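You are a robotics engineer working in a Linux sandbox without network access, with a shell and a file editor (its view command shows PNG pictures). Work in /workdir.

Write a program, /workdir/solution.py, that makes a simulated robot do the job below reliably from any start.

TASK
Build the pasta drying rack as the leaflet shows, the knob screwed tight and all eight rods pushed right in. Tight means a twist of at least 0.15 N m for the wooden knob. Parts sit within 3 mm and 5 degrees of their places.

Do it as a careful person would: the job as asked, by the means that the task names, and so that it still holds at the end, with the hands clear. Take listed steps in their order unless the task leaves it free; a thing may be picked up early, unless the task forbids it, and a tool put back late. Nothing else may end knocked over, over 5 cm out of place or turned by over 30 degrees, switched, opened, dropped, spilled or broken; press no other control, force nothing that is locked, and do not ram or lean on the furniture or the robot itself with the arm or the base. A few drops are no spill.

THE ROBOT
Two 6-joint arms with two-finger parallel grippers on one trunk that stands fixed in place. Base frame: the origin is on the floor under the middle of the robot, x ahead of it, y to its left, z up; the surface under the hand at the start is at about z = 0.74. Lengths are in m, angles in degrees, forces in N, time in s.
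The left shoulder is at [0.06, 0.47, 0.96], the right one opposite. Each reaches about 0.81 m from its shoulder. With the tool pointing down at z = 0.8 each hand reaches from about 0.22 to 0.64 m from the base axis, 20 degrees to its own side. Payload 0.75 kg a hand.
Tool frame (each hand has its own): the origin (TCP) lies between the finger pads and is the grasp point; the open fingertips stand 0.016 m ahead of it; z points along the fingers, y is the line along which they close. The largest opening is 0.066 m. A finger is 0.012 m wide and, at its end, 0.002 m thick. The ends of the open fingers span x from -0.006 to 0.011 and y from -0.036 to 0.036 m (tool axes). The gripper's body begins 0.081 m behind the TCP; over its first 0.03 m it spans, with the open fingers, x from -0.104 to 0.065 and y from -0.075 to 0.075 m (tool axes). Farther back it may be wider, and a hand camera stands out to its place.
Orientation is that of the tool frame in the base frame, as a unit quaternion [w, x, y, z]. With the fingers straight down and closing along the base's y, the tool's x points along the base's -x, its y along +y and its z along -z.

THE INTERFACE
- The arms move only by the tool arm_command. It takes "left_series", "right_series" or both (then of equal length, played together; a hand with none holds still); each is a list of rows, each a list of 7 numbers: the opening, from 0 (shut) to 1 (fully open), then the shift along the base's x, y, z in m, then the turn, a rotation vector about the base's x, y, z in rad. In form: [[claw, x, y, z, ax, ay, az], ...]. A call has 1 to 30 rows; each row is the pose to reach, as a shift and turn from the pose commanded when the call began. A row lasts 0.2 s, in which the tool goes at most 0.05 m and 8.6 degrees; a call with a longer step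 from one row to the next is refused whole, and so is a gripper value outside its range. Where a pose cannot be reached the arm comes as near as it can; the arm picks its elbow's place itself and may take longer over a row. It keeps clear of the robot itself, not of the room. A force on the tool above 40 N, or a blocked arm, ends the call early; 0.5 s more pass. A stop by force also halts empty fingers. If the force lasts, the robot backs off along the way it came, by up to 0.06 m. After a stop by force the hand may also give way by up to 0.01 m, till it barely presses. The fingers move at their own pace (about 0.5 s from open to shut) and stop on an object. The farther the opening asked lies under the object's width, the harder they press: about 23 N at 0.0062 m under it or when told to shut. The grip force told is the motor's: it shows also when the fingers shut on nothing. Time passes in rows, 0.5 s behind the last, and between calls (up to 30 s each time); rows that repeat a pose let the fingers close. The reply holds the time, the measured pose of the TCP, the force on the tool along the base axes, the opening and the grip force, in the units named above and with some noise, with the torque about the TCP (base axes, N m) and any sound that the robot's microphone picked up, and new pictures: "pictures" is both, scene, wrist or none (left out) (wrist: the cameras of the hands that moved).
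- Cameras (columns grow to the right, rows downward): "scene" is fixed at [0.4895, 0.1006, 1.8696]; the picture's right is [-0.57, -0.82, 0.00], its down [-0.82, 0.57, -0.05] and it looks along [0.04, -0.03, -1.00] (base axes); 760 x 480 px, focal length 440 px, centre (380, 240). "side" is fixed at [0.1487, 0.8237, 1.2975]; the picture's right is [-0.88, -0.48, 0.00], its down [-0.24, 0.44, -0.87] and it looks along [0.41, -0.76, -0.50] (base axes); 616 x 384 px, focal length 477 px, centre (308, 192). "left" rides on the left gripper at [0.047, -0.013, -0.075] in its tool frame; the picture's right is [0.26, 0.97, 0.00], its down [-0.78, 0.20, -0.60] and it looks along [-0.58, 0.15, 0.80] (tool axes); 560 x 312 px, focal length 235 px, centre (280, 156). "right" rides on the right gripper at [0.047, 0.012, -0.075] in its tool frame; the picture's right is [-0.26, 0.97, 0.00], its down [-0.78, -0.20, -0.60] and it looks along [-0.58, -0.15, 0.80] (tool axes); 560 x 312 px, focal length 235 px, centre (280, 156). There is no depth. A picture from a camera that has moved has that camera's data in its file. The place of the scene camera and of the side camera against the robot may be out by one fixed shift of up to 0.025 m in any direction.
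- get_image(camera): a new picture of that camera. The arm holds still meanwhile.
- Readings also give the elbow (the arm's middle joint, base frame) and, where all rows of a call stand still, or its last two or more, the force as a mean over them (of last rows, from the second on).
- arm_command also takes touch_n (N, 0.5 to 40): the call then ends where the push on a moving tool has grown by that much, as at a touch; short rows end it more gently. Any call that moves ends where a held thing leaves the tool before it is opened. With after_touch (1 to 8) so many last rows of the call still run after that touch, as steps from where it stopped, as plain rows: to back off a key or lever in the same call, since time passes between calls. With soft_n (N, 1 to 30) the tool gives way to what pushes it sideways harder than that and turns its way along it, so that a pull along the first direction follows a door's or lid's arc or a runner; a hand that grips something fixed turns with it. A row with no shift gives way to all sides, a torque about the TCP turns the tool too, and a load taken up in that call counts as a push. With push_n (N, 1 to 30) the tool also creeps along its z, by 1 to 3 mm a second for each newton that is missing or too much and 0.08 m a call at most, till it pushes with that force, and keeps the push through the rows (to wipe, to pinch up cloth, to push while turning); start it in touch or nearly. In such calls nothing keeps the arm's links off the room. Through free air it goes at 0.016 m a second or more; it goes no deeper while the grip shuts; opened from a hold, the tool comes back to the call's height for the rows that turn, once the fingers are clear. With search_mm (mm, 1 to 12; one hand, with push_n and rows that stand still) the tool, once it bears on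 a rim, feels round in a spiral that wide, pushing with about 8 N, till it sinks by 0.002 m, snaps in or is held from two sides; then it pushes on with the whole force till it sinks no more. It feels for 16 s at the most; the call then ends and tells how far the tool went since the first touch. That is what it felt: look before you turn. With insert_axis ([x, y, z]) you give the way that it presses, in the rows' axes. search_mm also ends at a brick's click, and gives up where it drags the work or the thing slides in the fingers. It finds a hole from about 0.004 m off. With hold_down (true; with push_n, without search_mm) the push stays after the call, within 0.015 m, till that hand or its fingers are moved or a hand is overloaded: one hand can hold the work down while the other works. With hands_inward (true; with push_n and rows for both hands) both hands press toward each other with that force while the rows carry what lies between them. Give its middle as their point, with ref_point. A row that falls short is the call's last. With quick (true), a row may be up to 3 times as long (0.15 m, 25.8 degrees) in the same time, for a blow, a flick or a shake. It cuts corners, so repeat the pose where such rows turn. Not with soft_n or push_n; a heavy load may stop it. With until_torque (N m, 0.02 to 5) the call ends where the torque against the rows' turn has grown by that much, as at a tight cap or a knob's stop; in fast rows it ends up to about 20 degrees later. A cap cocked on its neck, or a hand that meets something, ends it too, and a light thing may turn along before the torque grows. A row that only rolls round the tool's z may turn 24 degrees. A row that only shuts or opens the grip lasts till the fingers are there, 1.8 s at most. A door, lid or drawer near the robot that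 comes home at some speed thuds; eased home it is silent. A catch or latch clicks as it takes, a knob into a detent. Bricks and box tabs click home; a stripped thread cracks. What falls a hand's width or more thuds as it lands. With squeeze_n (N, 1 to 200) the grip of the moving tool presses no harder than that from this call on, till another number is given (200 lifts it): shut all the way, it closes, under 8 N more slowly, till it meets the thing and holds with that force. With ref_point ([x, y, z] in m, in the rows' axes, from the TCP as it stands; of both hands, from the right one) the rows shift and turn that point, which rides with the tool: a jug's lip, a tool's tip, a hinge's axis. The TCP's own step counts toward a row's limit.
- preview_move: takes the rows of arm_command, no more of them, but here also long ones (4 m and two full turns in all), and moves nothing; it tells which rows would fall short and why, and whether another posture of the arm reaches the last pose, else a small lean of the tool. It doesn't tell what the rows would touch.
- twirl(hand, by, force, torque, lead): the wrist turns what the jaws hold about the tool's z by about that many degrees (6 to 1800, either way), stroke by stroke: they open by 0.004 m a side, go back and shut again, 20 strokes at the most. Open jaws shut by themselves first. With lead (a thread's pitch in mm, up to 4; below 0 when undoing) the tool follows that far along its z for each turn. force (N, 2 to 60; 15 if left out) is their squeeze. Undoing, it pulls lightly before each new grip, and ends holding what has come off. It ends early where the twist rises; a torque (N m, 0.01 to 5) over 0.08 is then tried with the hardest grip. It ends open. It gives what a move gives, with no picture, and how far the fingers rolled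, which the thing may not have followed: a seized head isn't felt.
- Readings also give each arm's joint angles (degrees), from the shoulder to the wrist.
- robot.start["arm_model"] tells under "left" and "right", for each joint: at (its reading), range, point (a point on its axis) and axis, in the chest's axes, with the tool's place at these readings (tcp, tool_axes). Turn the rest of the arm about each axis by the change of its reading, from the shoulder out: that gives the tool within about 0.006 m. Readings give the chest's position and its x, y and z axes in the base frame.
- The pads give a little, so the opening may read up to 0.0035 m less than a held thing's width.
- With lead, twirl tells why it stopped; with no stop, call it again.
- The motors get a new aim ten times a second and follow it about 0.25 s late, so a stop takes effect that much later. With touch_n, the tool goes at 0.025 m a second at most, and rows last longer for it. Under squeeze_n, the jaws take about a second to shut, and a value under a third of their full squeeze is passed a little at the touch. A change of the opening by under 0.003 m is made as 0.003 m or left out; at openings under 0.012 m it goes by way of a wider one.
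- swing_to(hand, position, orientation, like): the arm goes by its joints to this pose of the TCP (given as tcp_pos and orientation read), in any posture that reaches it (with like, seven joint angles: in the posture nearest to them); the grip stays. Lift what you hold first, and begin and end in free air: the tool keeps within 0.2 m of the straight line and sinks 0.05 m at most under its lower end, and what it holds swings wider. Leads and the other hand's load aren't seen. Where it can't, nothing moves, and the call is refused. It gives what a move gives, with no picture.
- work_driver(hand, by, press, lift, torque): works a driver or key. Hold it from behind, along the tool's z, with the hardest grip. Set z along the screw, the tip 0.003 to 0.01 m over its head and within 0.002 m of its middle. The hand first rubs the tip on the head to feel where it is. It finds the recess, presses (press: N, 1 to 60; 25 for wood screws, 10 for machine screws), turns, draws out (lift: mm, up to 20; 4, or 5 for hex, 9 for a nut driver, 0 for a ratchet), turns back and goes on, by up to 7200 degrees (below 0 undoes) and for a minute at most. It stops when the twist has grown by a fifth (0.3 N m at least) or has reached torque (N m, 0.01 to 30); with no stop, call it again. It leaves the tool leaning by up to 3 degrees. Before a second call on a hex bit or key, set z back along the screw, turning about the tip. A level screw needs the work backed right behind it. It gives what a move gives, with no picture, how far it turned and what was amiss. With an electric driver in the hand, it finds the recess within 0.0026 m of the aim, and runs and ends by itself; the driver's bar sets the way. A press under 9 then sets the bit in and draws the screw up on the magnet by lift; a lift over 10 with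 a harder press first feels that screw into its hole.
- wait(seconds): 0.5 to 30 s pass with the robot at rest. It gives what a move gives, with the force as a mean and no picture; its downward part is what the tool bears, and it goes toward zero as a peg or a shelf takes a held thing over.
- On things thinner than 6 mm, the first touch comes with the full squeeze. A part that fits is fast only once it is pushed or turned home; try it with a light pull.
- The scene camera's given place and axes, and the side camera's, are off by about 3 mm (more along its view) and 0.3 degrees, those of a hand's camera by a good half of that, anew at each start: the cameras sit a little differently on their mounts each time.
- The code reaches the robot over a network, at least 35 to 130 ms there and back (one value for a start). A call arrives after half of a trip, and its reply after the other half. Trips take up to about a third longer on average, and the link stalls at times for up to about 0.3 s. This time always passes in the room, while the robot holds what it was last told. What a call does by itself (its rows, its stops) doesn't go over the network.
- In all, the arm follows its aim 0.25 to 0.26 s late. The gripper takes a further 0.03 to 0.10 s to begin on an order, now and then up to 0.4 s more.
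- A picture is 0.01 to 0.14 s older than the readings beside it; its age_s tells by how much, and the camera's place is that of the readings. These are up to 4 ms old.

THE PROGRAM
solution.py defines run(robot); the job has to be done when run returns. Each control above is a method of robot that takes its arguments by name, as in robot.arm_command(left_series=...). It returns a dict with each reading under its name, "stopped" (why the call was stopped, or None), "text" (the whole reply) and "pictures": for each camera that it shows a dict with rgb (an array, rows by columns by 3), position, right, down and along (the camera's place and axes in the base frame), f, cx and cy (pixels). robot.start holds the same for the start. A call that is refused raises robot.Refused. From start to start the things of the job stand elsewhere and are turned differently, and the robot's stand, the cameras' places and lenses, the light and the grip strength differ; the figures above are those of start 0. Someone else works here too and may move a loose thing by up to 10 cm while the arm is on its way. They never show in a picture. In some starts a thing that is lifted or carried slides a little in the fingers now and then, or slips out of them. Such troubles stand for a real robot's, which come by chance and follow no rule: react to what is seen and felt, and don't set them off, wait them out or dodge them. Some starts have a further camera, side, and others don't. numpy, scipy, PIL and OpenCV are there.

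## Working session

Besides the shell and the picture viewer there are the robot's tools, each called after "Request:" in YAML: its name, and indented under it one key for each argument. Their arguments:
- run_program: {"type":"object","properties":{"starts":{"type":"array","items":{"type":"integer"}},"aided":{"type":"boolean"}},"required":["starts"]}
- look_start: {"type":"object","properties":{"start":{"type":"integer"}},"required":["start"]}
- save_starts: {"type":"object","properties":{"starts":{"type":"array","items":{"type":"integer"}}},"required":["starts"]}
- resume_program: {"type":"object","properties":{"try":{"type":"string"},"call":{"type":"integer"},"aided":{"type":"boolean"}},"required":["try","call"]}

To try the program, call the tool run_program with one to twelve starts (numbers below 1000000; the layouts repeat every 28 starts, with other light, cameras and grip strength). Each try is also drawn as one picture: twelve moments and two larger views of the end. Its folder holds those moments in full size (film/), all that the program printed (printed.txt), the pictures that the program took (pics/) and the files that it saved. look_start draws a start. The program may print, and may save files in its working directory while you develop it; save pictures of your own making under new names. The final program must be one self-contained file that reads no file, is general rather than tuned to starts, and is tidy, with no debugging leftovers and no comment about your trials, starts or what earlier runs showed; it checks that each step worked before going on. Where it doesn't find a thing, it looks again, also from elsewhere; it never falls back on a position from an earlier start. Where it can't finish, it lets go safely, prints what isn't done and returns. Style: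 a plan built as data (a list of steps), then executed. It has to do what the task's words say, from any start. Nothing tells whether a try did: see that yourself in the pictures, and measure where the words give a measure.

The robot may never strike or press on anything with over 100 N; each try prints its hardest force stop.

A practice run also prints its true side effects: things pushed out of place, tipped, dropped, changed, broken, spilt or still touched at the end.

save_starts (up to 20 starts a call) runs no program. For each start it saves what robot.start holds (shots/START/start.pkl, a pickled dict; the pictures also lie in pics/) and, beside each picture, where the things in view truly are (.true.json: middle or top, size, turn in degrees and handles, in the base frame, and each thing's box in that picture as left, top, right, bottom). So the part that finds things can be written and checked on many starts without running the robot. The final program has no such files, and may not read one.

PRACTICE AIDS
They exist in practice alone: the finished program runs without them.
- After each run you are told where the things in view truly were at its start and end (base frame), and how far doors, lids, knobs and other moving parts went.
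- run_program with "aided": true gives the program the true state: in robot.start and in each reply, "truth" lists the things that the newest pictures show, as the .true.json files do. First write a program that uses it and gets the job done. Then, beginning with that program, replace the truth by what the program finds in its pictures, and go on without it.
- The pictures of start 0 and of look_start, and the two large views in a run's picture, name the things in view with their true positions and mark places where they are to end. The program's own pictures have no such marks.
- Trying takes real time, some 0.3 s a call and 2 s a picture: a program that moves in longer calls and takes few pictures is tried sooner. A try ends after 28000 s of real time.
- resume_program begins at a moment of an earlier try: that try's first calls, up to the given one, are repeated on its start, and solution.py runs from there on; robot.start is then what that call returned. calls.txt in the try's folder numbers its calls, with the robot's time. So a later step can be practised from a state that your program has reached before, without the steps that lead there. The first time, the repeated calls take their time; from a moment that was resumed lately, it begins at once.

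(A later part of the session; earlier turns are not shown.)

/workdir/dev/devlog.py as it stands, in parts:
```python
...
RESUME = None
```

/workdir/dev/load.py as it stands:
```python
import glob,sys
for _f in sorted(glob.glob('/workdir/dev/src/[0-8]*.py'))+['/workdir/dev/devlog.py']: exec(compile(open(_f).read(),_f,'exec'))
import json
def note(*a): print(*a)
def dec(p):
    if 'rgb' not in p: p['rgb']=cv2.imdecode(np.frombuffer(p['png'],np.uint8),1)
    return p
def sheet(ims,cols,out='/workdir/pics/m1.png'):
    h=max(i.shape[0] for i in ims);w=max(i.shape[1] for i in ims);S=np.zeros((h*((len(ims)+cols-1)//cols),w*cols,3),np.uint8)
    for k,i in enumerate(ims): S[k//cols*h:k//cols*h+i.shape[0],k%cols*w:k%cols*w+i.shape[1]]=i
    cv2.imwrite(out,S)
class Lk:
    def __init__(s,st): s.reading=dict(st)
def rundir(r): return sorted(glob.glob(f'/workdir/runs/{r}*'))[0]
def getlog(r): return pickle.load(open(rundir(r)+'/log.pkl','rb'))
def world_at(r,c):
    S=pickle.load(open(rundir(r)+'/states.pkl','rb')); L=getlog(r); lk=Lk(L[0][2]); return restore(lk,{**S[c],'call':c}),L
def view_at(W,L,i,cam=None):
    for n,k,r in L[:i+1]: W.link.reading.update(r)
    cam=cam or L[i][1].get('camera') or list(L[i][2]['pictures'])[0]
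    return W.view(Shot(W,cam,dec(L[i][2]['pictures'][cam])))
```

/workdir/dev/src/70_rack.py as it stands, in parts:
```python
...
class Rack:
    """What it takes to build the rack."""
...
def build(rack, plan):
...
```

```bash
cd /workdir/dev/src; cat 55_lookout.py 60_hands.py 65_join.py
```

```text
# ---------------------------------------------------------------- finding things, and finding them again

FOUND = 1.05
ON_ITS_SIDE = {"pale hub": HUB_HALF, "dark hub": HUB_HALF, "spacer": SPACER_HALF, "knob": 0.0155,
               "post": POST_HALF, "rod": ROD_RADIUS}


def restings(kind):
    """The ways in which a thing can lie on a level top."""
    lying = [Pose((0, 0, ON_ITS_SIDE[kind]), ry(np.pi / 2))] if kind in ON_ITS_SIDE else []
    return lying if kind in ("post", "rod") else [Pose()] + lying


def square(point, half):
    return np.clip([point[:2] - half, point[:2] + half], *WORK_AREA)


class Lookout:
    """Keeps track of the things that lie loose on the table."""

    def __init__(self, world):
        self.world = world

    def survey(self):
        world = self.world
        world.things = {}
        for arm in world.arms.values():
            arm.rest()
            world.park(arm)
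        overview = world.shoot("scene")
        groups = [(kind, {kind: Pose()}) for kind in ("leaflet", "foot")]
        groups += [("rods on rest", {f"rest {i + 1}": Pose(), **{f"rod {4 * i + j + 1}": ON_REST[j] for j in range(4)}})
                   for i in range(2)]
        groups += [(kind, {kind: Pose()}) for kind in ("spacer", "dark hub", "knob", "pale hub")]
        groups += [("post in holder", {"holder": Pose(), "post": IN_HOLDER})]
        for kind, members in groups:
            quality, pose = Search(world.screened(world.view(overview), ()), kind).best()
            note("survey", kind, round(quality, 2), pose.p, round(pose.yaw / DEG))
            for name, offset in members.items():
                world.things[name] = Thing(name, pose @ offset)
                world.things[name].missing = quality < FOUND and kind != "leaflet"
        Calibration(world).run(overview)
        for kind, members in groups:
            things = [world.things[name] for name in members]
            if things[0].missing:
                pose, _ = self.hunt(things, [(kind, Pose())])
                for thing, offset in zip(things, members.values()):
                    thing.place, thing.missing = pose @ offset, False

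    def heights(self, places):
        """The height of what a thing would lie on at each of the places."""
        heights, points = np.full(len(places), TABLE), np.c_[places, np.full(len(places), TABLE)]
        for kind, half, top in (("rest", (0.065, 0.08), ROD_REST_HEIGHT - ROD_RADIUS), ("foot", FOOT_HALF, FOOT_HEIGHT)):
            for thing in self.world.all(kind):
                heights[np.all(np.abs(thing.pose.local(points)[:, :2]) < half, 1) & (not thing.missing)] = TABLE + top
        return heights

    def search(self, view, things, ways, area=WORK_AREA):
        """How well the likeliest of the ways (kind, resting) suits the view, its pose and its kind."""
        view = self.world.screened(view, [other for other in self.world.things.values()
                                          if other.kind == "rest" or any(map(other.rests_on, things))])
        found = [(*Search(view, kind, resting).best(area, self.heights), kind) for kind, resting in ways]
        note("search", view.name, [(kind, round(q, 2), pose.p.round(3).tolist()) for q, pose, kind in found])
        return max(found, key=lambda each: each[0])

    def hunt(self, things, ways):
        """Searches from above, then with the hands' cameras from all over the table."""
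        world, last = self.world, things[0].pose.p * (1, 1, 0) + TABLE * UP
        for arm in world.arms.values():
            world.park(arm)
        quality, pose, kind = self.search(world.look("scene"), things, ways)
        spots = [np.array([x, y, TABLE]) for x in (0.4, 0.7) for y in (-0.42, -0.14, 0.14, 0.42)]
        for spot in [pose.p, last] + sorted(spots, key=lambda spot: norm(spot - last)):
            arm = world.nearest_arm(spot)
            shot = quality < FOUND and world.sight(world.other(arm) if world.held(arm) else arm, spot, 0, 15, 0, 0.22)
            if shot:
                quality, pose, kind = self.search(world.view(shot), things, ways, square(spot, 0.22))
        if quality < FOUND:
            raise Trouble(f"the {things[0].name} is nowhere to be seen")
        return pose, kind

    def retrieve(self, thing):
        """Finds a thing that was moved or has fallen."""
        things, ways = [thing], [(thing.kind, resting) for resting in restings(thing.kind)]
        if thing.kind == "post":
            things, ways = things + self.world.all("holder"), ways + [("post in holder", Pose())]
        pose, kind = self.hunt(things, ways)
        if kind == "post in holder":
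            things[1].place, pose = pose, pose @ IN_HOLDER
        if kind == "foot":
            pose = pose @ Pose(R=rz(thing.pose.yaw - pose.yaw - wrap(thing.pose.yaw - pose.yaw, np.pi / 2)))
        thing.place, thing.missing, thing.tumbled = pose, False, kind not in ("foot", "post in holder")

    def review(self):
        """Looks from above whether the loose parts are still where they were, and finds those that are not."""
        world = self.world
        view = world.look("scene")
        for thing in world.things.values():
            if thing.carrier is None and thing.kind in COLOURS and thing.kind not in ("leaflet", "rod"):
                standing = thing.kind == "post" and not thing.tumbled
                things = [world.things["holder"], thing] if standing else [thing]
                pose = things[0].pose
                screened = world.screened(view, [other for other in world.things.values() if any(map(other.rests_on, things))])
                search = Search(screened, "post in holder" if standing else thing.kind, Pose(R=pose.R) if thing.tumbled else Pose())
                if not thing.missing and search.shown(pose.p) > 0.9:
                    quality = search.best(square(pose.p, 0.012), lambda places: pose.p[2])[0]
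                    note("review", thing.name, round(quality, 2))
                    thing.missing = quality < 0.8
        for thing in world.things.values():
            if thing.missing:
                self.retrieve(thing)


# ---------------------------------------------------------------- choosing grasps and postures

WIDTHS = {"post": 2 * POST_HALF, "pale hub": 2 * HUB_HALF, "dark hub": 2 * HUB_HALF, "spacer": 2 * SPACER_HALF,
          "knob": 0.032, "rod": 2 * ROD_RADIUS}
GRIP_POINTS = {"post": (0.08, 0.115, 0.148), "pale hub": (HUB_HEIGHT / 2,), "dark hub": (HUB_HEIGHT / 2,),
               "spacer": (SPACER_HEIGHT / 2,), "knob": (0.021,), "rod": (-0.025, 0.0, 0.025)}
STAND_OFF = 0.055


def open_for(thing):
    return min(FULL_OPENING, WIDTHS[thing.kind] + (0.02 if thing.kind == "rod" else 0.035))


def backed(tool, distance):
    return tool.shifted(-distance * tool.R[:, 2])


def grasps(thing):
    """Poses of the tool, in the thing's axes, that close the fingers level on it."""
    pose, axis = thing.pose, thing.pose.R[:, 2]
    if thing.kind not in ("rod", "knob"):
        across = [side * pose.R[:, i] for side in (1, -1) for i in (0, 1) if abs(pose.R[2, i]) < 0.5]
    elif abs(axis[2]) > 0.9:
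        across = [rz(angle * DEG)[:, 0] for angle in range(0, 360, 30)]
    else:
        across = [side * unit(np.cross(UP, axis)) for side in (1, -1)]
    for y, height, tilt in itertools.product(across, GRIP_POINTS[thing.kind], np.arange(-90, 91, 10) * DEG):
        z = unit(np.cross(y, UP)) * np.sin(tilt) - UP * np.cos(tilt)
        z = unit(z - y * (y @ z))
        tool = backed(Pose(pose((0, 0, height)), np.c_[np.cross(y, z), y, z]), GRIP_DEPTH)
        floor = TABLE + (0.0075 if thing.kind == "rod" and pose.p[2] > TABLE + 0.013 else 0.0035)
        lowest = tool([(x, 0, 0.02) for x in (-0.006, 0.006)] + [(x, 0, 0.008) for x in (-0.012, 0.012)])[:, 2].min()
        yield pose.inv() @ tool.shifted(max(0, floor - lowest) * UP)


def pick_tools(thing, grasp):
    """The tool's poses before, at and after the pick."""
    tool = thing.pose @ grasp
    return [backed(tool, STAND_OFF), tool] + [tool.shifted(0.05 * UP)] * (thing.carrier is None)


class Joint:
    """Where a thing goes: its possible seats on a carrier, the mouth, the way in and how far it goes."""

    def __init__(self, carrier, seats, mouth, way, depth, tilt=None, witnesses=()):
        self.carrier, self.seats, self.depth, self.tilt = carrier, seats, depth, tilt
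        self.mouth, self.way = np.array(mouth, float), np.array(way, float)
        self.witnesses = list(witnesses) or [carrier]
        self.level = abs(self.inward[2]) < 0.5

    @property
    def inward(self):
        return self.carrier.pose.R @ self.way

    def tool(self, seat, grasp, short=0.0):
        """The tool's pose when the thing is that far short of its seat."""
        return (self.carrier.pose @ seat @ grasp).shifted(-short * self.inward)

    def tools(self, seat, grasp):
        home = self.tool(seat, grasp)
        return [self.tool(seat, grasp, self.depth + 0.024), home, backed(home, 0.04)]

    def tip(self, seat):
        """The point of the thing that goes in first, in its own axes."""
        return seat.local(self.mouth + self.depth * self.way)

    def misfit(self, thing, seat):
        """How far the thing is short of its seat, how far its tip is off to the side, and its slant."""
        wanted = self.carrier.pose @ seat
        miss = thing.pose(self.tip(seat)) - wanted(self.tip(seat))
        slant = rotvec(thing.pose.R @ wanted.R.T)
        if thing.kind in ("rod", "knob"):
            slant = np.cross(thing.pose.R[:, 2], wanted.R[:, 2])
        return -miss @ self.inward, norm(np.cross(miss, self.inward)), norm(slant)

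    def dislike(self, tool):
        """How badly the hand's own camera sees the joint."""
        if self.level:
            x, _, z = tool.local(self.carrier.pose(self.mouth + self.depth * self.way))
            return min(3.0, ((np.arctan2(0.047 - x, z + 0.075) - 45 * DEG) / (20 * DEG)) ** 2)
        return 0.0 if self.tilt is None else ((np.arctan2(-tool.R[2, 0], -tool.R[2, 2]) - self.tilt) / (25 * DEG)) ** 2

    def bad_side(self, direction):
        """How badly the joint is seen from the direction."""
        return ((np.arcsin(-direction @ self.inward) - 20 * DEG) / (22 * DEG)) ** 2


class Planner:
    """Chooses how to hold things and from where to watch; 'whim' varies the choice after a mishap."""

    def __init__(self, world):
        self.world, self.whim, self.random = world, 0.0, np.random.default_rng(2)

    def chance(self):
        return self.whim * self.random.random()

    def seat(self, space, joint, grasp, limit=40.0, least=0.0015):
        """The cheapest (cost, seat, joint angles) for a thing held like this; or None."""
        best = None
        for seat in joint.seats:
            tools = joint.tools(seat, grasp)
            dislike = joint.dislike(tools[1]) + self.chance()
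            rated = dislike < limit and space.rate(tools, least, limit - dislike)
            if rated:
                limit = rated[0] + dislike
                best = limit, seat, rated[1]
        return best

    def grasp(self, thing, joint, arms, limit=25.0):
        """The cheapest (cost, arm, grasp) that suits the pick and, if one is given, the joint; or None."""
        best = None
        for arm in arms:
            space = self.world.space(arm, [thing], open_for(thing), other_at=[])
            picks = [(space.rate(pick_tools(thing, grasp), limit=limit), grasp) for grasp in grasps(thing)]
            picks = [(rated[0] + self.chance(), grasp) for rated, grasp in picks if rated]
            for cost, grasp in sorted(picks, key=lambda pick: pick[0]):
                seated = cost < limit and (self.seat(space, joint, grasp, limit - cost) if joint else [0.0])
                if seated:
                    limit = cost + seated[0]
                    best = limit, arm, grasp
        return best

    def vantage(self, watcher, joint, shown, other_at):
        """Joint angles from which the watcher's camera sees the (shape, pose) pairs round the joint; or None."""
        world, point, other = self.world, joint.carrier.pose(joint.mouth), self.world.other(watcher)
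        space = world.space(watcher, opening=FULL_OPENING, other_at=other_at)
        solids = arm_boxes(other, other_at[0], other.opening) + [
            box for thing in world.things.values() if not thing.arm for box in placed(thing.pose, thing.shape.solids)]
        mount, choices = world.mounts[watcher.name], []
        for azimuth, tilt, roll, distance in itertools.product(range(-90, 91, 18), range(0, 61, 15), (0, 50, -50),
                                                               (0.06, 0.1, 0.15, 0.21)):
            R = tool_axes(heading(point - watcher.chain.shoulder) + azimuth * DEG, tilt * DEG, roll * DEG)
            tool = Pose(point - R @ (0.01 - 0.45 * distance, 0, distance), R)
            cost = joint.bad_side(unit(tool(mount.p) - point)) + (distance / 0.12) ** 2 + (roll / 100) ** 2
            choices.append((cost + self.chance(), tool))
        best, limit = None, 30.0
        for cost, tool in sorted(choices, key=lambda choice: choice[0]):
            rated = cost < limit and space.rate([tool], 0.02, limit - cost)
            if rated:
                eye = tool(mount.p)
                for shape, pose in shown:
                    points = pose(shape.outline(pose.local(eye), 0.02)[0])
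                    points = points[np.linalg.norm(points - point, axis=1) < 0.06]
                    cost += 6 * (hidden(eye, points, solids).mean() if len(points) else 1)
                if cost + rated[0] < limit:
                    best, limit = rated[1][0], cost + rated[0]
        note("vantage", watcher.name, round(limit, 1))
        return best

    def free_places(self, thing, near, shunned=()):
        """Places on the table with room round them for the thing, the nearest to the point first."""
        world, resting = self.world, restings(thing.kind)[0]
        boxes = stacked(list(shunned) + FURNITURE[1:] + [box for other in world.things.values() if other is not thing
                                                         and not other.arm for box in placed(other.pose, other.shape.bulk)])
        low, high = sorted(rest.pose.p[1] for rest in world.all("rest"))
        places = [Pose((x, y, TABLE), rz(self.random.uniform(-np.pi, np.pi))) @ resting
                  for x in np.arange(0.28, 0.66, 0.025) for y in np.arange(low - 0.15, high + 0.15, 0.025)]
        rooms = [gaps_between(stacked(placed(place, thing.shape.bulk)), boxes).min() for place in places]
        return sorted((place for place, room in zip(places, rooms) if room > 0.055), key=lambda place: norm(place.p - near))


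# ---------------------------------------------------------------- taking things and putting them together

ALIGNED = 0.0008
SEATED = 0.0016


class Hands:
    """Picking, putting down and joining, each under the cameras' eyes."""

    def __init__(self, world):
        self.world, self.planner = world, Planner(world)

    def holds(self, arm, thing):
        return abs(arm.opening - WIDTHS[thing.kind] + 0.001) < 0.004

    def take(self, arm, thing, grasp):
        """Closes the fingers on the thing."""
        world = self.world
        arm.set_opening(open_for(thing))
        if not world.space(arm, [thing]).rate(pick_tools(thing, grasp), 0):
            world.park(world.other(arm))
        beside = [rod for rod in world.all("rod") if thing.kind == "rod" and rod is not thing and not rod.missing
                  and rod.carrier is thing.carrier and norm(rod.pose.p - thing.pose.p) < 0.15]
        for back in (STAND_OFF, 0.028, 0):
            rated = world.space(arm, [thing]).rate(pick_tools(thing, grasp), -0.003)
            if not rated:
                raise Trouble(f"the fingers have no room at the {thing.name}")
            if back == STAND_OFF:
                world.travel(arm, rated[1][0])
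            else:
                arm.settle(backed(thing.pose @ grasp, back), 0.003 if back else 0.0013, tries=2 if back else 3)
            if not world.see([world.look(arm.name)], [thing], beside, (1.5, 4) if back else (0.7,)) and back == STAND_OFF:
                thing.missing = thing.carrier is None
                raise Trouble(f"the {thing.name} is not where it was")
        if abs(arm.pose.local((thing.pose @ grasp).p)[1]) > 0.0018:
            arm.settle(thing.pose @ grasp, 0.0013, tries=2)
        arm.set_opening(0)
        note("closed", thing.name, round(arm.opening * 1e3, 1), arm.read("gripper_force"), arm.pose.local((thing.pose @ grasp).p) * 1e3, truth_of(world, thing.name))
        if not self.holds(arm, thing):
            arm.set_opening(open_for(thing))
            raise Trouble(f"the fingers did not close on the {thing.name}")
        thing.hand_over(arm)
        thing.place = thing.place.shifted(-thing.place(thing.place.local((0, 0, GRIP_DEPTH)) * UP)[1] * EY)

    def pick(self, arm, thing, grasp):
        self.take(arm, thing, grasp)
        arm.glide(arm.target.shifted(0.05 * UP), 0.006)
        self.world.see([self.world.look(arm.name)], [thing])

    def let_go(self, arm, thing, carrier=None, seat=None):
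        arm.set_opening(open_for(thing))
        thing.hand_over(carrier, seat)
        arm.glide(backed(arm.target, 0.042), 0.008)

    def put_down(self, arm, thing, near, shunned=(), suits=lambda place: True):
        """Sets the held thing on a free place of the table."""
        world, grasp, table = self.world, thing.place.inv(), Thing("foot", Pose())
        space = world.space(arm, [thing], open_for(thing), other_at=[])
        for place in self.planner.free_places(thing, near, shunned)[:150]:
            seats = [Pose(place.p, rz(angle * DEG) @ place.R) for angle in range(0, 360, 45) if thing.kind not in ("post", "rod") or angle == 0]
            joint = Joint(table, [seat @ flip for seat in seats for flip in symmetries(thing.kind)], place.p, -UP, 0.01)
            seated = self.planner.seat(space, joint, grasp, 6, 0.0005)
            if seated and suits(seated[1]):
                world.travel(arm, seated[2][0])
                arm.glide(joint.tool(seated[1], grasp, 0.002), 0.005)
                arm.press(arm.target, -3 * UP)
                self.let_go(arm, thing)
                thing.place, thing.tumbled = seated[1], thing.kind in ("post", "rod")
                return
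        raise Trouble(f"there is no place to put the {thing.name} down")

    def shift(self, thing, near, shunned=(), suits=lambda place: True):
        """Moves a loose thing to another place on the table."""
        choice = self.planner.grasp(thing, None, self.world.arms.values())
        if not choice:
            raise Trouble(f"the {thing.name} is out of reach")
        self.pick(choice[1], thing, choice[2])
        self.put_down(choice[1], thing, near, shunned, suits)

    def watch(self, arm, thing, joint, wides=(1.0, 4.0), both=True):
        """Updates the thing and its joint from the hands' cameras; tells whether both were seen."""
        world = self.world
        views = [world.look(each.name) for each in (arm, world.other(arm))[:2 if both else 1]]
        return world.see(views, [thing, joint.witnesses[0]], joint.witnesses[1:], wides)

    def post_watcher(self, arm, joint, shown, other_at):
        """Sends the other hand to where its camera sees the joint while the arm takes these postures."""
        world, watcher = self.world, self.world.other(arm)
        watcher.set_opening(FULL_OPENING)
        q = self.planner.vantage(watcher, joint, shown + [(joint.witnesses[0].shape, joint.witnesses[0].pose)], other_at + [arm.aim])
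        world.park(watcher) if q is None else world.travel(watcher, q)

    def present(self, arm, thing, joint):
        """Brings the held thing near its joint, and the other hand to watch; gives its seat."""
        world, grasp = self.world, thing.place.inv()
        seated = self.planner.seat(world.space(arm, [thing], open_for(thing), other_at=[]), joint, grasp, least=-0.003)
        if not seated:
            self.put_down(arm, thing, thing.pose.p)
            raise Trouble(f"the {thing.name} has to be held in another way")
        _, seat, chain = seated
        near = joint.tool(seat, grasp, joint.depth + 0.004)
        self.post_watcher(arm, joint, [(thing.shape, near @ thing.place)], [arm.solve(near, chain[0]), *chain])
        world.travel(arm, chain[0])
        return seat

    def align(self, arm, thing, joint, seat):
        """Brings the held thing's tip to just before the mouth."""
        for look in range(4):
            if not self.watch(arm, thing, joint, (1, 4, 9)):
                raise Trouble(f"the {thing.name} and its place are not both to be seen")
            short, aside, slant = joint.misfit(thing, seat)
            note("misfit", round((short - joint.depth) * 1e3, 1), round(aside * 1e3, 1), round(slant / DEG, 1))
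            if short < joint.depth + 0.008 and aside < ALIGNED * (1 + look / 4) and slant < 1.2 * DEG:
                return
            gap = 0.004 if aside < 0.008 and slant < 4 * DEG else 0.02
            arm.settle(joint.tool(seat, thing.place.inv(), joint.depth + gap), 0.0006, joint.inward, thing.place(joint.tip(seat)))

    def enter(self, arm, thing, joint, seat):
        """Feeds the thing a little way in, feeling round if it bears on the rim; tells whether it went in."""
        reach, inward = min(joint.depth, 0.011 if joint.level else 0.008), joint.inward
        aim, mouth = joint.tool(seat, thing.place.inv(), joint.depth - reach), joint.carrier.pose(joint.mouth)
        arm.press(aim, pace=0.002)
        for step in range(1, 3 if joint.level else 7):
            seen = not joint.level or self.watch(arm, thing, joint, (2.0, 4.0))
            short, aside, slant = joint.misfit(thing, seat)
            note("enter", step, seen, round((short - joint.depth) * 1e3, 1), round(aside * 1e3, 1), round(slant / DEG, 1), truth_of(self.world, thing.name))
            if seen and short < joint.depth - min(0.004, 0.5 * reach) and aside < 0.004:
                return True
            side = 0.001 * (step > 1) * turn(inward * step * 2.4) @ unit(np.cross(inward, (0.3, 0.2, 0.1)))
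            twist = turn(inward * (2, -2, 0)[step % 3] * DEG)
            arm.press(Pose(mouth + twist @ (aim.p - mouth) + side, twist @ aim.R), (1 if joint.level else 3) * inward, 0.002)
        return False

    def push_home(self, arm, thing, joint, seat):
        """Pushes the entered thing to the end of its way."""
        if joint.level:
            for extra in (0.003, 0.003, 0.004):
                short = joint.misfit(thing, seat)[0]
                arm.press(arm.target.shifted((np.clip(short, 0, joint.depth) + extra) * joint.inward), pace=0.002)
                self.watch(arm, thing, joint, (2.0, 4.0))
                note("pushed", np.array(joint.misfit(thing, seat)) * (1e3, 1e3, 1 / DEG), truth_of(self.world, thing.name), truth_of(self.world, "post"))
                if joint.misfit(thing, seat)[0] < 0.001 or short - joint.misfit(thing, seat)[0] < 0.0005:
                    return
        else:
            home = joint.tool(seat, thing.place.inv())
            arm.press(home)
            for force, twist in ((5, 0), (9, 1.5), (13, -1.5)):
                arm.press(Pose(R=rz(twist * DEG)).shifted(thing.pose.p) @ home.shifted(-thing.pose.p), force * joint.inward)
                note("pushed", force, np.array(joint.misfit(thing, seat)) * (1e3, 1e3, 1 / DEG), truth_of(self.world, thing.name))
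                if joint.misfit(thing, seat)[0] < SEATED or thing.kind == "knob":
                    break
            arm.press(arm.pose)

    def insert(self, arm, thing, joint):
        seat = self.present(arm, thing, joint)
        for _ in range(4):
            self.align(arm, thing, joint, seat)
            try:
                if self.enter(arm, thing, joint, seat):
                    self.push_home(arm, thing, joint, seat)
                    break
            except Trouble:
                if not self.holds(arm, thing):
                    break
            arm.press(arm.target.shifted((joint.misfit(thing, seat)[0] - joint.depth - 0.018) * joint.inward))
        else:
            raise Trouble(f"the {thing.name} does not go in")
        self.let_go(arm, thing, joint.carrier, seat)
        thing.place = seat

    def shortfall(self, thing, joint, arm=None):
        """How far the joined thing is short of its seat, seen from where the hands are or from elsewhere; or None."""
        world = self.world
        for watcher in ([None] if arm else []) + sorted(world.arms.values(), key=lambda each: norm(each.chain.shoulder - thing.pose.p)):
            if watcher:
                arm = world.other(watcher)
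                world.park(arm)
                self.post_watcher(arm, joint, [(thing.shape, thing.pose)], [arm.aim])
            if self.watch(watcher or arm, thing, joint, (2.0, 6.0), both=not watcher):
                note("shortfall", thing.name, np.array(joint.misfit(thing, thing.seat)) * (1e3, 1e3, 1 / DEG), truth_of(world, thing.name))
                return joint.misfit(thing, thing.seat)[0]
        return None

    def reseat(self, thing, joint):
        """Takes hold of a joined thing again and pushes it home."""
        choice = self.planner.grasp(thing, None, self.world.arms.values())
        if not choice:
            raise Trouble(f"the {thing.name} cannot be reached to push it home")
        (_, arm, grasp), seat = choice, thing.seat
        chain = self.world.space(arm, [thing], open_for(thing), other_at=[]).rate(pick_tools(thing, grasp))[1]
        self.post_watcher(arm, joint, [(thing.shape, thing.pose)], chain[::-1])
        self.take(arm, thing, grasp)
        try:
            self.push_home(arm, thing, joint, seat)
        finally:
            self.let_go(arm, thing, joint.carrier, seat)
        return arm

    def confirm(self, thing, joint, arm=None):
        """Makes sure that the joined thing is there and home."""
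        for _ in range(3):
            short = self.shortfall(thing, joint, arm)
            if short is None:
                thing.hand_over(None)
                thing.missing = True
                raise Trouble(f"the {thing.name} is not in its place")
            if short < (0.004 if thing.kind == "knob" else SEATED):
                return
            arm = self.reseat(thing, joint)
        raise Trouble(f"the {thing.name} does not go right home")

    def fetch(self, things, joint, arms):
        """Picks up one of the things in a grasp that suits the joint, after moving it to a better place if need be."""
        planner = self.planner
        for thing, tried in itertools.product(things, (arms, self.world.arms.values())):
            choice = planner.grasp(thing, joint, tried)
            if choice:
                note("fetch", thing.name, round(choice[0], 1), choice[1].name, choice[2].p * 1e3, round(180 - (thing.pose @ choice[2]).lean / DEG))
                self.pick(choice[1], thing, choice[2])
                return thing
        thing = things[planner.random.integers(min(len(things), 2))]

        def suits(place):
            moved = Thing(thing.name, place)
            return planner.grasp(moved, joint, arms) is not None

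        self.shift(thing, joint.carrier.pose.p * (1, 0.5, 0) + (0.12, 0, TABLE), suits=suits)
        return self.fetch([thing], joint, arms)

    def join(self, things, joint, arms):
        """Puts one of the things into the joint, going on from wherever an earlier attempt got to."""
        thing = next((thing for thing in things if thing.carrier is not None), None) or self.fetch(things, joint, arms)
        arm = thing.arm
        if arm:
            checkpoint(self.world, thing.name + " picked")
            self.insert(arm, thing, joint)
        self.confirm(thing, joint, arm)
```

```bash
cd /workdir/dev/src; cat 70_rack.py 90_run.py
```

```text
# ---------------------------------------------------------------- the steps of the job

KNOB_REACH = 0.492
KNOB_LOOSE, KNOB_TIGHT = 0.246, 0.239
LEVELS = {"pale hub": POST_SHOULDER, "spacer": POST_SHOULDER + HUB_HEIGHT, "dark hub": POST_SHOULDER + HUB_HEIGHT + SPACER_HEIGHT}
TWIST_SOUGHT, TWIST_ENOUGH = 0.28, 0.21
SMALL_PARTS = ("pale hub", "dark hub", "spacer", "knob")


def symmetries(kind):
    """The poses, in its own axes, in which a part takes up the same room."""
    turns = [Pose(R=rz(angle * DEG)) for angle in range(0, 360, 30 if kind in ("rod", "knob") else 90)]
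    if kind in ("post", "knob"):
        return turns
    flip = Pose((0, 0, 2 * GRIP_POINTS[kind][0] * (kind != "rod")), rx(np.pi))
    return turns + [each @ flip for each in turns]


def level_distance(a, b):
    return norm((a - b)[:2])


class Rack:
    """What it takes to build the rack."""

    def __init__(self, world):
        self.world, self.hands, self.lookout = world, Hands(world), Lookout(world)

    def survey(self):
        self.lookout.survey()

    def socket_tool(self, arm, point):
        """The steepest pose with the fingertips in the foot's socket when the foot is at the point; or None."""
        for tilt in range(0, 56, 2):
            R = tool_axes(heading(point - arm.chain.shoulder), tilt * DEG)
            tool = Pose(point + FOOT_HEIGHT * UP - 0.011 * R[:, 2], R)
            if any(abs(q[3]) < 1 and q[2] > 42 * DEG for q in arm.postures(tool)):
                return tool
        return None

    def drags(self):
        """Ways (cost, points, small parts in the way, boxes swept) for the foot to come within the knob's reach."""
        world, foot = self.world, self.world.things["foot"]
        others = [thing for thing in world.things.values() if thing is not foot]
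        boxes = [(thing, at, half) for thing in others for at, half in placed(thing.pose, thing.shape.bulk)]
        owners, boxes = np.array([box[0].name for box in boxes]), stacked([box[1:] for box in boxes])
        small, overhang = np.isin(owners, SMALL_PARTS), FOOT_HALF * np.abs(foot.pose.R[0, :2]).sum()
        for arm, radius, angle in itertools.product(world.arms.values(), (0.475, 0.45), range(36, 70, 3)):
            goal = arm.chain.shoulder * (1, 1, 0) + radius * rz(-np.sign(arm.chain.shoulder[1]) * angle * DEG)[:, 0] + TABLE * UP
            if goal[0] - overhang < 0.215:
                continue
            cost = ((level_distance(goal, world.other(arm).chain.shoulder) - 0.58) / 0.05) ** 2
            cost += sum((max(0, 0.3 - level_distance(goal, thing.pose.p)) / 0.06) ** 2 for thing in others if thing.kind in ("rest", "holder"))
            crowding = {thing.name for thing in others if thing.name in SMALL_PARTS and level_distance(goal, thing.pose.p) < 0.15}
            aside = np.cross(UP, unit(goal - foot.pose.p))
            for bend, share in [(0, 0.5), *itertools.product((-0.1, -0.05, 0.05, 0.1), (0.15, 0.5, 0.85))]:
                corners = [foot.pose.p, foot.pose.p + share * (goal - foot.pose.p) + bend * aside, goal]
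                points = np.vstack([np.linspace(a, b, 9)[1:] for a, b in zip(corners, corners[1:])])
                swept = [box for point in points for box in placed(Pose(point, foot.pose.R), foot.shape.bulk)]
                gaps = gaps_between(boxes, stacked(swept))
                now = gaps_between(boxes, stacked(placed(foot.pose, foot.shape.bulk)))
                close = gaps < np.minimum(0.022, now - 0.003)
                if not (close & ~small).any():
                    blockers = sorted(crowding | set(owners[close]))
                    yield cost + 5 * len(blockers) + 15 * abs(bend) + 3 * norm(goal - foot.pose.p), [corners[0], *points[3::4]], blockers, swept

    def choose_drag(self):
        world, foot = self.world, self.world.things["foot"]
        for _, points, blockers, swept in sorted(self.drags(), key=lambda drag: drag[0] + self.hands.planner.chance()):
            for arm in sorted(world.arms.values(), key=lambda arm: max(norm(point - arm.chain.shoulder) for point in points)):
                tools = [self.socket_tool(arm, point) for point in points]
                space = world.space(arm, [foot, *map(world.things.get, blockers)], 0.0, other_at=[])
                rated = all(tools) and space.rate([backed(tools[0], 0.07), *tools, backed(tools[-1], 0.07)], 0.004)
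                if rated:
                    return arm, points, rated[1], blockers, swept
        raise Trouble("the foot has no way to come within reach")

    def bring_foot(self):
        """Slides the foot to where a hand can turn the knob from straight above."""
        world, foot = self.world, self.world.things["foot"]
        for _ in range(8):
            self.lookout.review()
            if level_distance(foot.pose.p, world.nearest_arm(foot.pose.p).chain.shoulder) < KNOB_REACH:
                return
            arm, points, chain, blockers, swept = self.choose_drag()
            note("drag", arm.name, np.array(points)[:, :2].round(3).tolist(), blockers)
            if blockers:
                thing = world.things[blockers[0]]
                self.hands.shift(thing, thing.pose.p, [(at, half + 0.02) for at, half in swept])
                world.park(world.nearest_arm(thing.pose.p))
            else:
                self.drag(arm, points, chain[0])
        raise Trouble("the foot does not come within reach")

    def drag(self, arm, points, first):
        world, foot = self.world, self.world.things["foot"]
        world.park(world.other(arm))
        arm.set_opening(FULL_OPENING)
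        world.travel(arm, first)
        if not world.see([world.look(arm.name)], [foot], wides=(2, 5)) or level_distance(foot.pose.p, points[0]) > 0.015:
            foot.missing = True
            raise Trouble("the foot is not where it was")
        arm.set_opening(0)
        tool = self.socket_tool(arm, foot.pose.p) or self.socket_tool(arm, points[0])
        arm.settle(backed(tool, 0.021), 0.001)
        arm.press(tool)
        try:
            arm.press(tool, -10 * UP)
            for before, point in zip(points, points[1:]):
                arm.press(self.socket_tool(arm, point), 13 * unit(point - before) - 10 * UP, 0.005)
                note("dragged", point, arm.pose.p - arm.target.p, truth_of(world, "foot"))
        finally:
            foot.place = Pose(arm.pose((0, 0, 0.011)) * (1, 1, 0) + foot.pose.p[2] * UP, foot.pose.R)
            arm.press(arm.pose)
            arm.glide(backed(arm.pose, 0.08))
            arm.set_opening(FULL_OPENING)
        foot.missing = not world.see([world.look(arm.name)], [foot], wides=(5, 15))
        world.park(arm)

    def joint(self, name):
        """Where the named part goes."""
        things = self.world.things
        post, stack = things["post"], [things[part] for part in reversed(LEVELS) if things[part].seat is not None]
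        if name == "post":
            seats = [Pose((0, 0, FOOT_HEIGHT)) @ each for each in symmetries(name)]
            return Joint(things["foot"], seats, (0, 0, FOOT_HEIGHT), -UP, TENON_LENGTH)
        if name == "knob":
            seats = [Pose((0, 0, KNOB_LOOSE)) @ each for each in symmetries(name)]
            return Joint(post, seats, (0, 0, STUD_TOP), -UP, STUD_TOP - KNOB_LOOSE, 10 * DEG, stack)
        seats = [Pose((0, 0, LEVELS[name]), rz(45 * DEG * (name == "dark hub"))) @ each for each in symmetries(name)]
        return Joint(post, seats, (0, 0, NECK_TOP), -UP, NECK_TOP - LEVELS[name], 40 * DEG,
                     [post] + [thing for thing in stack if thing.name != name])

    def fit_part(self, name):
        if self.world.things[name].carrier is None:
            self.lookout.review()
        self.hands.join([self.world.things[name]], self.joint(name), self.world.arms.values())

    def twist(self, arm):
        return abs(arm.read("moment")[2])

    def stroke(self, arm, end, snug):
        """Turns the held knob towards the wrist's end angle; gives the twists felt in small steps once it is snug."""
        twists, way = [], np.sign(end - arm.aim[5])
        while (end - arm.aim[5]) * way > 5 * DEG:
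            if snug:
                arm.roll(arm.aim[5] + way * 4 * DEG, 4 * DEG)
                twists.append(self.twist(arm))
                if max(twists) > TWIST_SOUGHT or len(twists) > 7 and min(twists[-6:]) > 0.14:
                    break
                snug = len(twists) < 6 or max(twists[-6:]) > 0.14
            else:
                stopped = arm.roll(arm.aim[5] + way * min(50 * DEG, (end - arm.aim[5]) * way), 8 * DEG, until_torque=0.1)
                snug = stopped or self.twist(arm) > 0.15
                note("turn", round(arm.aim[5] / DEG), stopped, self.twist(arm))
        return twists

    def tighten_knob(self):
        world, knob, joint = self.world, self.world.things["knob"], self.joint("knob")
        if knob.carrier is not joint.carrier:
            self.fit_part("knob")
        arm = world.nearest_arm(knob.pose.p)
        begin, end = arm.zero[5] + np.array([-150, 150]) * DEG * arm.chain.sense

        def grip(height=0.0):
            """The wrist wound back, with the fingers round the knob's rim."""
            point = joint.carrier.pose((0, 0, knob.place.p[2] + 0.029 + height))
            q = arm.solve(Pose(point, tool_axes(heading(point - arm.chain.shoulder), 0)), np.array([0, 0, 0, 0, 1.5, 0]))
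            return np.r_[q[:5], begin]

        arm.set_opening(0.048)
        self.hands.post_watcher(arm, joint, [(knob.shape, knob.pose)], [grip(), grip(0.03), np.r_[grip()[:5], 0], np.r_[grip()[:5], np.pi / 2]])
        world.travel(arm, grip(0.03))
        twists = []
        for stroke in range(16):
            if not self.hands.watch(arm, knob, joint, (1, 3)) and stroke == 0:
                raise Trouble("the knob is not to be seen on the post")
            arm.settle(arm.tool(grip()), 0.0012, tries=3)
            arm.set_opening(0)
            try:
                if not self.hands.holds(arm, knob):
                    raise Trouble("the fingers did not close on the knob")
                arm.press(arm.target, -2.5 * UP * (knob.place.p[2] > KNOB_LOOSE - 0.002))
                twists = self.stroke(arm, end, bool(twists) and twists[-1] > 0.14)
            finally:
                arm.set_opening(0.048)
            note("stroke", stroke, round(knob.place.p[2] * 1e3, 1), twists, truth_of(world, "knob"), truth_of(world, "foot"))
            knob.seat = Pose((0, 0, max(KNOB_TIGHT, knob.seat.p[2] - 0.0008)), knob.seat.R)
            arm.glide(arm.target.shifted(0.02 * UP))
            if max(twists, default=0) > TWIST_SOUGHT or len(twists) > 7 and np.median(twists[-4:]) > TWIST_ENOUGH:
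                self.hands.watch(arm, knob, joint, (1, 3))
                note("tight", knob.place.p * 1e3)
                if knob.place.p[2] > KNOB_TIGHT + 0.0028:
                    raise Trouble("the knob has seized before it is down")
                return
            arm.roll(begin, 20 * DEG)
        raise Trouble("the knob does not come tight")

    def rod_joint(self, hub, hole):
        mouth = rod_hole(hole)
        seats = [mouth @ Pose((0, 0, ROD_LENGTH / 2 - ROD_DEPTH)) @ each for each in symmetries("rod")]
        witnesses = [hub] + [self.world.things[name] for name in LEVELS if name != hub.name]
        return Joint(hub, seats, mouth.p, -mouth.R[:, 2], ROD_DEPTH, None, witnesses)

    def rod_in(self, hub, hole):
        return next((rod for rod in self.world.all("rod") if rod.carrier is hub
                     and unit(rod.seat.p[:2]) @ rod_hole(hole).R[:2, 2] > 0.9), None)

    def fit_rod(self, name, number):
        """Fills one hole of the hub; the two holes to the left are the left hand's, the others the right's."""
        world, hub = self.world, self.world.things[name]
        if hub.order is None:
            hub.order = sorted(range(4), key=lambda hole: -(hub.pose @ rod_hole(hole)).p[1])
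        rank = (0, 3, 1, 2)[number]
        hole, arm = hub.order[rank], world.arms[HANDS[rank // 2]]
        spare = [rod for rod in world.all("rod") if rod.seat is None and not rod.missing]
        spare.sort(key=lambda rod: (world.nearest_arm(rod.pose.p) is not arm, norm(rod.pose.p - hub.pose.p)))
        rod = self.rod_in(hub, hole)
        self.hands.join([rod] if rod else spare, self.rod_joint(hub, hole), [arm])

    def inspect(self):
        """Looks at the whole rack from above, and pushes home any rod that has worked loose."""
        world = self.world
        parts = [thing for thing in world.things.values() if thing.seat is not None]
        for _ in range(3):
            views = []
            for arm in world.arms.values():
                world.park(world.other(arm))
                shots = [world.sight(arm, world.things["dark hub"].pose.p, 0, tilt, 0, 0.17) for tilt in (20, 45)]
                views += [world.view(shot) for shot in shots if shot]
            fit = world.locate(views, parts, 2.0)
            doubted = []
            for thing, place in fit.places.items():
                thing.place = place
            for name, hole in itertools.product(("pale hub", "dark hub"), range(4)):
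                rod, joint = self.rod_in(world.things[name], hole), self.rod_joint(world.things[name], hole)
                note("inspect", rod.name, round(fit.match.get(rod.name, 0), 2), np.array(joint.misfit(rod, rod.seat)) * (1e3, 1e3, 1 / DEG))
                if fit.match.get(rod.name, 0) < 0.5 or joint.misfit(rod, rod.seat)[0] > SEATED:
                    doubted.append((rod, joint))
            for rod, joint in doubted:
                self.hands.confirm(rod, joint)
            if not doubted:
                break

    def recover(self):
        """After a mishap: frees the hands from whatever they are at, and finds what was dropped or moved."""
        world = self.world
        for arm in world.arms.values():
            arm.rest()
            for thing in world.held(arm):
                if not self.hands.holds(arm, thing):
                    thing.hand_over(None)
                    thing.missing = True
            if not world.held(arm):
                arm.set_opening(max(arm.opening, 0.03))
            space = world.space(arm)
            for step in (-0.05 * arm.target.R[:, 2], 0.05 * UP) if space.gap(arm.aim) < 0.01 else ():
                q = arm.chain.nearest(arm.target.shifted(step - arm.shift), arm.aim)
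                if q is not None and space.gap(q) > space.gap(arm.aim) and np.abs(q - arm.aim).max() < 0.6:
                    arm.glide(arm.tool(q), 0.006)
                    break
        for arm in world.arms.values():
            world.park(arm)
        self.lookout.review()

    def withdraw(self):
        """Puts down whatever is still held, and takes the hands clear."""
        for arm in self.world.arms.values():
            with contextlib.suppress(Trouble):
                for thing in self.world.held(arm):
                    self.hands.put_down(arm, thing, thing.pose.p)
            with contextlib.suppress(Trouble):
                self.world.park(arm)


# ---------------------------------------------------------------- the plan

PLAN = [
    ("find the parts", Rack.survey),
    ("bring the foot within reach", Rack.bring_foot),
    ("stand the post in the foot", Rack.fit_part, "post"),
    ("slide the pale hub onto the post", Rack.fit_part, "pale hub"),
    ("slide the spacer onto the post", Rack.fit_part, "spacer"),
    ("slide the dark hub onto the post", Rack.fit_part, "dark hub"),
    ("set the knob on the post", Rack.fit_part, "knob"),
    ("screw the knob tight", Rack.tighten_knob),
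    *[(f"push rod {number + 1} into the {hub}", Rack.fit_rod, hub, number)
      for hub in ("pale hub", "dark hub") for number in range(4)],
    ("check the rods", Rack.inspect),
]
ATTEMPTS = 7


def carry_out(rack, action, *arguments):
    """Does one step, with new attempts after mishaps; gives the last trouble if none of them worked."""
    trouble = None
    for attempt in range(ATTEMPTS):
        rack.hands.planner.whim = min(attempt, 3.0)
        try:
            if trouble and action is not Rack.survey:
                rack.recover()
            action(rack, *arguments)
            return None
        except Trouble as error:
            note("TROUBLE", error)
            trouble = error
    return trouble


def build(rack, plan):
    for index, (title, *step) in enumerate(plan):
        note("STEP", title, rack.world.link.reading["time_s"], round(time.process_time()))
        trouble = carry_out(rack, *step)
        if trouble:
            print(f"Stopped: {trouble}. Not done: " + "; ".join(title for title, *_ in plan[index:]) + ".")
            break
        checkpoint(rack.world, title)
    else:
        print("The rack is built.")
    rack.withdraw()


def run(robot):
    build(Rack(World(Link(robot))), PLAN)
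```

```bash
cd /workdir/dev; cat > full.py <<'E'
def experiment(W):
    done = [title for title, *_ in PLAN].index(RESUME['tag']) + 1 if RESUME and RESUME['tag'] in [t for t, *_ in PLAN] else FROM
    build(Rack(W), PLAN[done:UPTO])
FROM, UPTO = 0, None
E
cat t8.py tab.py; ls ../shots/0 ../shots/0/pics; python3 - <<'E'
import json
T=json.load(open('/workdir/shots/0/pics/000_scene.true.json'))
print(type(T)); 
for t in (T if isinstance(T,list) else T['things']): print(t)
E
```

```text
from load import *
def note(*a): pass
def keep_fit(*a): pass
ims=[];R=[]
for s in range(0,68):
    st=pickle.load(open(f'/workdir/shots/{s}/start.pkl','rb')); W=World(Lk(st)); T=truth_things(json.load(open(f'/workdir/shots/{s}/pics/000_scene.true.json'))['things'])
    v=W.view(Shot(W,'scene',st['pictures']['scene'])); kind='post in holder'; P=T['holder']
    g=Guess(P,spread(10,3,.3,1)); f=Fit([(v,Guess(v.camera),[(kind,SHAPES[kind],g)])]).search(); R.append((s,g.pose().p,g.pose().yaw))
    px=v.project(g.pose()((0,0,.274))); c=v.project(g.pose()((0,0,.12))).round().astype(int)
    t=tints(v); x,y=px.round().astype(int); w=t[max(y-1,0):y+2,max(x-1,0):x+2].reshape(-1,3)
    im=cv2.copyMakeBorder(st['pictures']['scene']['rgb'][...,::-1],60,60,60,60,cv2.BORDER_CONSTANT)[c[1]+5:c[1]+115,c[0]+5:c[0]+115]; im=cv2.resize(im,None,fx=1.5,fy=1.5,interpolation=cv2.INTER_CUBIC)
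    b=w[np.argmin(w[:,1]+w[:,2])] if len(w) else np.zeros(3)
    cv2.putText(im,f'{s} {f.match[kind]:.2f}',(2,12),0,.45,(0,255,255),1); cv2.putText(im,f'{b[0]:.1f} {b[1]:.2f} {b[2]:.2f}',(2,160),0,.45,(0,255,255),1); ims.append(im)
sheet(ims,12); pickle.dump(R,open('/workdir/dev/posts.pkl','wb'))
import json,glob,pickle
import numpy as np
for s in range(28):
    T={}
    for f in glob.glob(f'shots/{s}/pics/*.true.json'):
        for t in json.load(open(f))['things']:
            T[(t['name'],tuple(t['centre']))]=t
    st=pickle.load(open(f'shots/{s}/start.pkl','rb'))
    print(s,list(st['pictures']), np.round(st['pictures']['scene']['position'],2), sum(k[0]=='rod' for k in T))
    print('   ','; '.join(f"{k[0]} {k[1][0]:.2f},{k[1][1]:.2f} {t['yaw']:.0f}" for k,t in sorted(T.items()) if k[0]!='rod'))
    print('   ',set((k[0],tuple(t['size']),k[1][2]) for k,t in T.items()) if s in (0,5) else '')
../shots/0:
pics
start.pkl

../shots/0/pics:
000_left.json
000_left.png
000_left.true.json
000_right.json
000_right.png
000_right.true.json
000_scene.json
000_scene.png
000_scene.true.json
000_side.json
000_side.png
000_side.true.json
<class 'dict'>
{'name': 'marble foot', 'centre': [0.481, 0.09, 0.752], 'size': [0.15, 0.15, 0.024], 'yaw': 59.0, 'tilt': 0, 'foot_top_z': [0.74, 0.764], 'box': [352, 234, 416, 298]}
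{'name': 'square post', 'centre': [0.815, 0.269, 0.886], 'size': [0.024, 0.024, 0.27], 'yaw': -117.0, 'tilt': 0, 'foot_top_z': [0.751, 1.021], 'box': [209, 176, 254, 203]}
{'name': 'pale hub', 'centre': [0.668, 0.109, 0.753], 'size': [0.06, 0.06, 0.026], 'yaw': -173.0, 'tilt': 0, 'foot_top_z': [0.74, 0.766], 'box': [318, 193, 352, 227]}
{'name': 'green spacer', 'centre': [0.557, -0.363, 0.751], 'size': [0.028, 0.028, 0.022], 'yaw': 119.0, 'tilt': 0, 'foot_top_z': [0.74, 0.762], 'box': [503, 132, 519, 148]}
{'name': 'dark hub', 'centre': [0.697, 0.429, 0.753], 'size': [0.06, 0.06, 0.026], 'yaw': -40.0, 'tilt': 0, 'foot_top_z': [0.74, 0.766], 'box': [210, 260, 240, 286]}
{'name': 'rod', 'centre': [0.529, 0.435, 0.76], 'size': [0.012, 0.012, 0.17], 'yaw': -93.0, 'tilt': 90, 'foot_top_z': [0.754, 0.766], 'box': [240, 300, 279, 360]}
{'name': 'rod', 'centre': [0.527, 0.395, 0.76], 'size': [0.012, 0.012, 0.17], 'yaw': -93.0, 'tilt': 90, 'foot_top_z': [0.754, 0.766], 'box': [254, 291, 293, 351]}
{'name': 'rod', 'centre': [0.525, 0.355, 0.76], 'size': [0.012, 0.012, 0.17], 'yaw': -93.0, 'tilt': 90, 'foot_top_z': [0.754, 0.766], 'box': [268, 283, 306, 343]}
{'name': 'rod', 'centre': [0.523, 0.315, 0.76], 'size': [0.012, 0.012, 0.17], 'yaw': -93.0, 'tilt': 90, 'foot_top_z': [0.754, 0.766], 'box': [281, 274, 320, 334]}
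{'name': 'rod', 'centre': [0.559, -0.163, 0.76], 'size': [0.012, 0.012, 0.17], 'yaw': -113.0, 'tilt': 90, 'foot_top_z': [0.754, 0.766], 'box': [438, 150, 457, 216]}
{'name': 'rod', 'centre': [0.544, -0.2, 0.76], 'size': [0.012, 0.012, 0.17], 'yaw': -113.0, 'tilt': 90, 'foot_top_z': [0.754, 0.766], 'box': [454, 147, 473, 213]}
{'name': 'rod', 'centre': [0.528, -0.237, 0.76], 'size': [0.012, 0.012, 0.17], 'yaw': -113.0, 'tilt': 90, 'foot_top_z': [0.754, 0.766], 'box': [469, 144, 488, 209]}
{'name': 'rod', 'centre': [0.513, -0.273, 0.76], 'size': [0.012, 0.012, 0.17], 'yaw': -113.0, 'tilt': 90, 'foot_top_z': [0.754, 0.766], 'box': [484, 140, 503, 206]}
{'name': 'wooden knob', 'centre': [0.766, -0.37, 0.755], 'size': [0.032, 0.032, 0.031], 'yaw': -179.0, 'tilt': 0, 'foot_top_z': [0.74, 0.771], 'box': [460, 66, 473, 80]}
{'name': 'rod rest', 'centre': [0.536, -0.218, 0.749], 'size': [0.16, 0.13, 0.019], 'yaw': -113.0, 'tilt': 0, 'foot_top_z': [0.74, 0.759], 'box': [434, 149, 507, 210]}
{'name': 'rod rest', 'centre': [0.526, 0.375, 0.749], 'size': [0.16, 0.13, 0.019], 'yaw': -93.0, 'tilt': 0, 'foot_top_z': [0.74, 0.759], 'box': [240, 278, 322, 355]}
```

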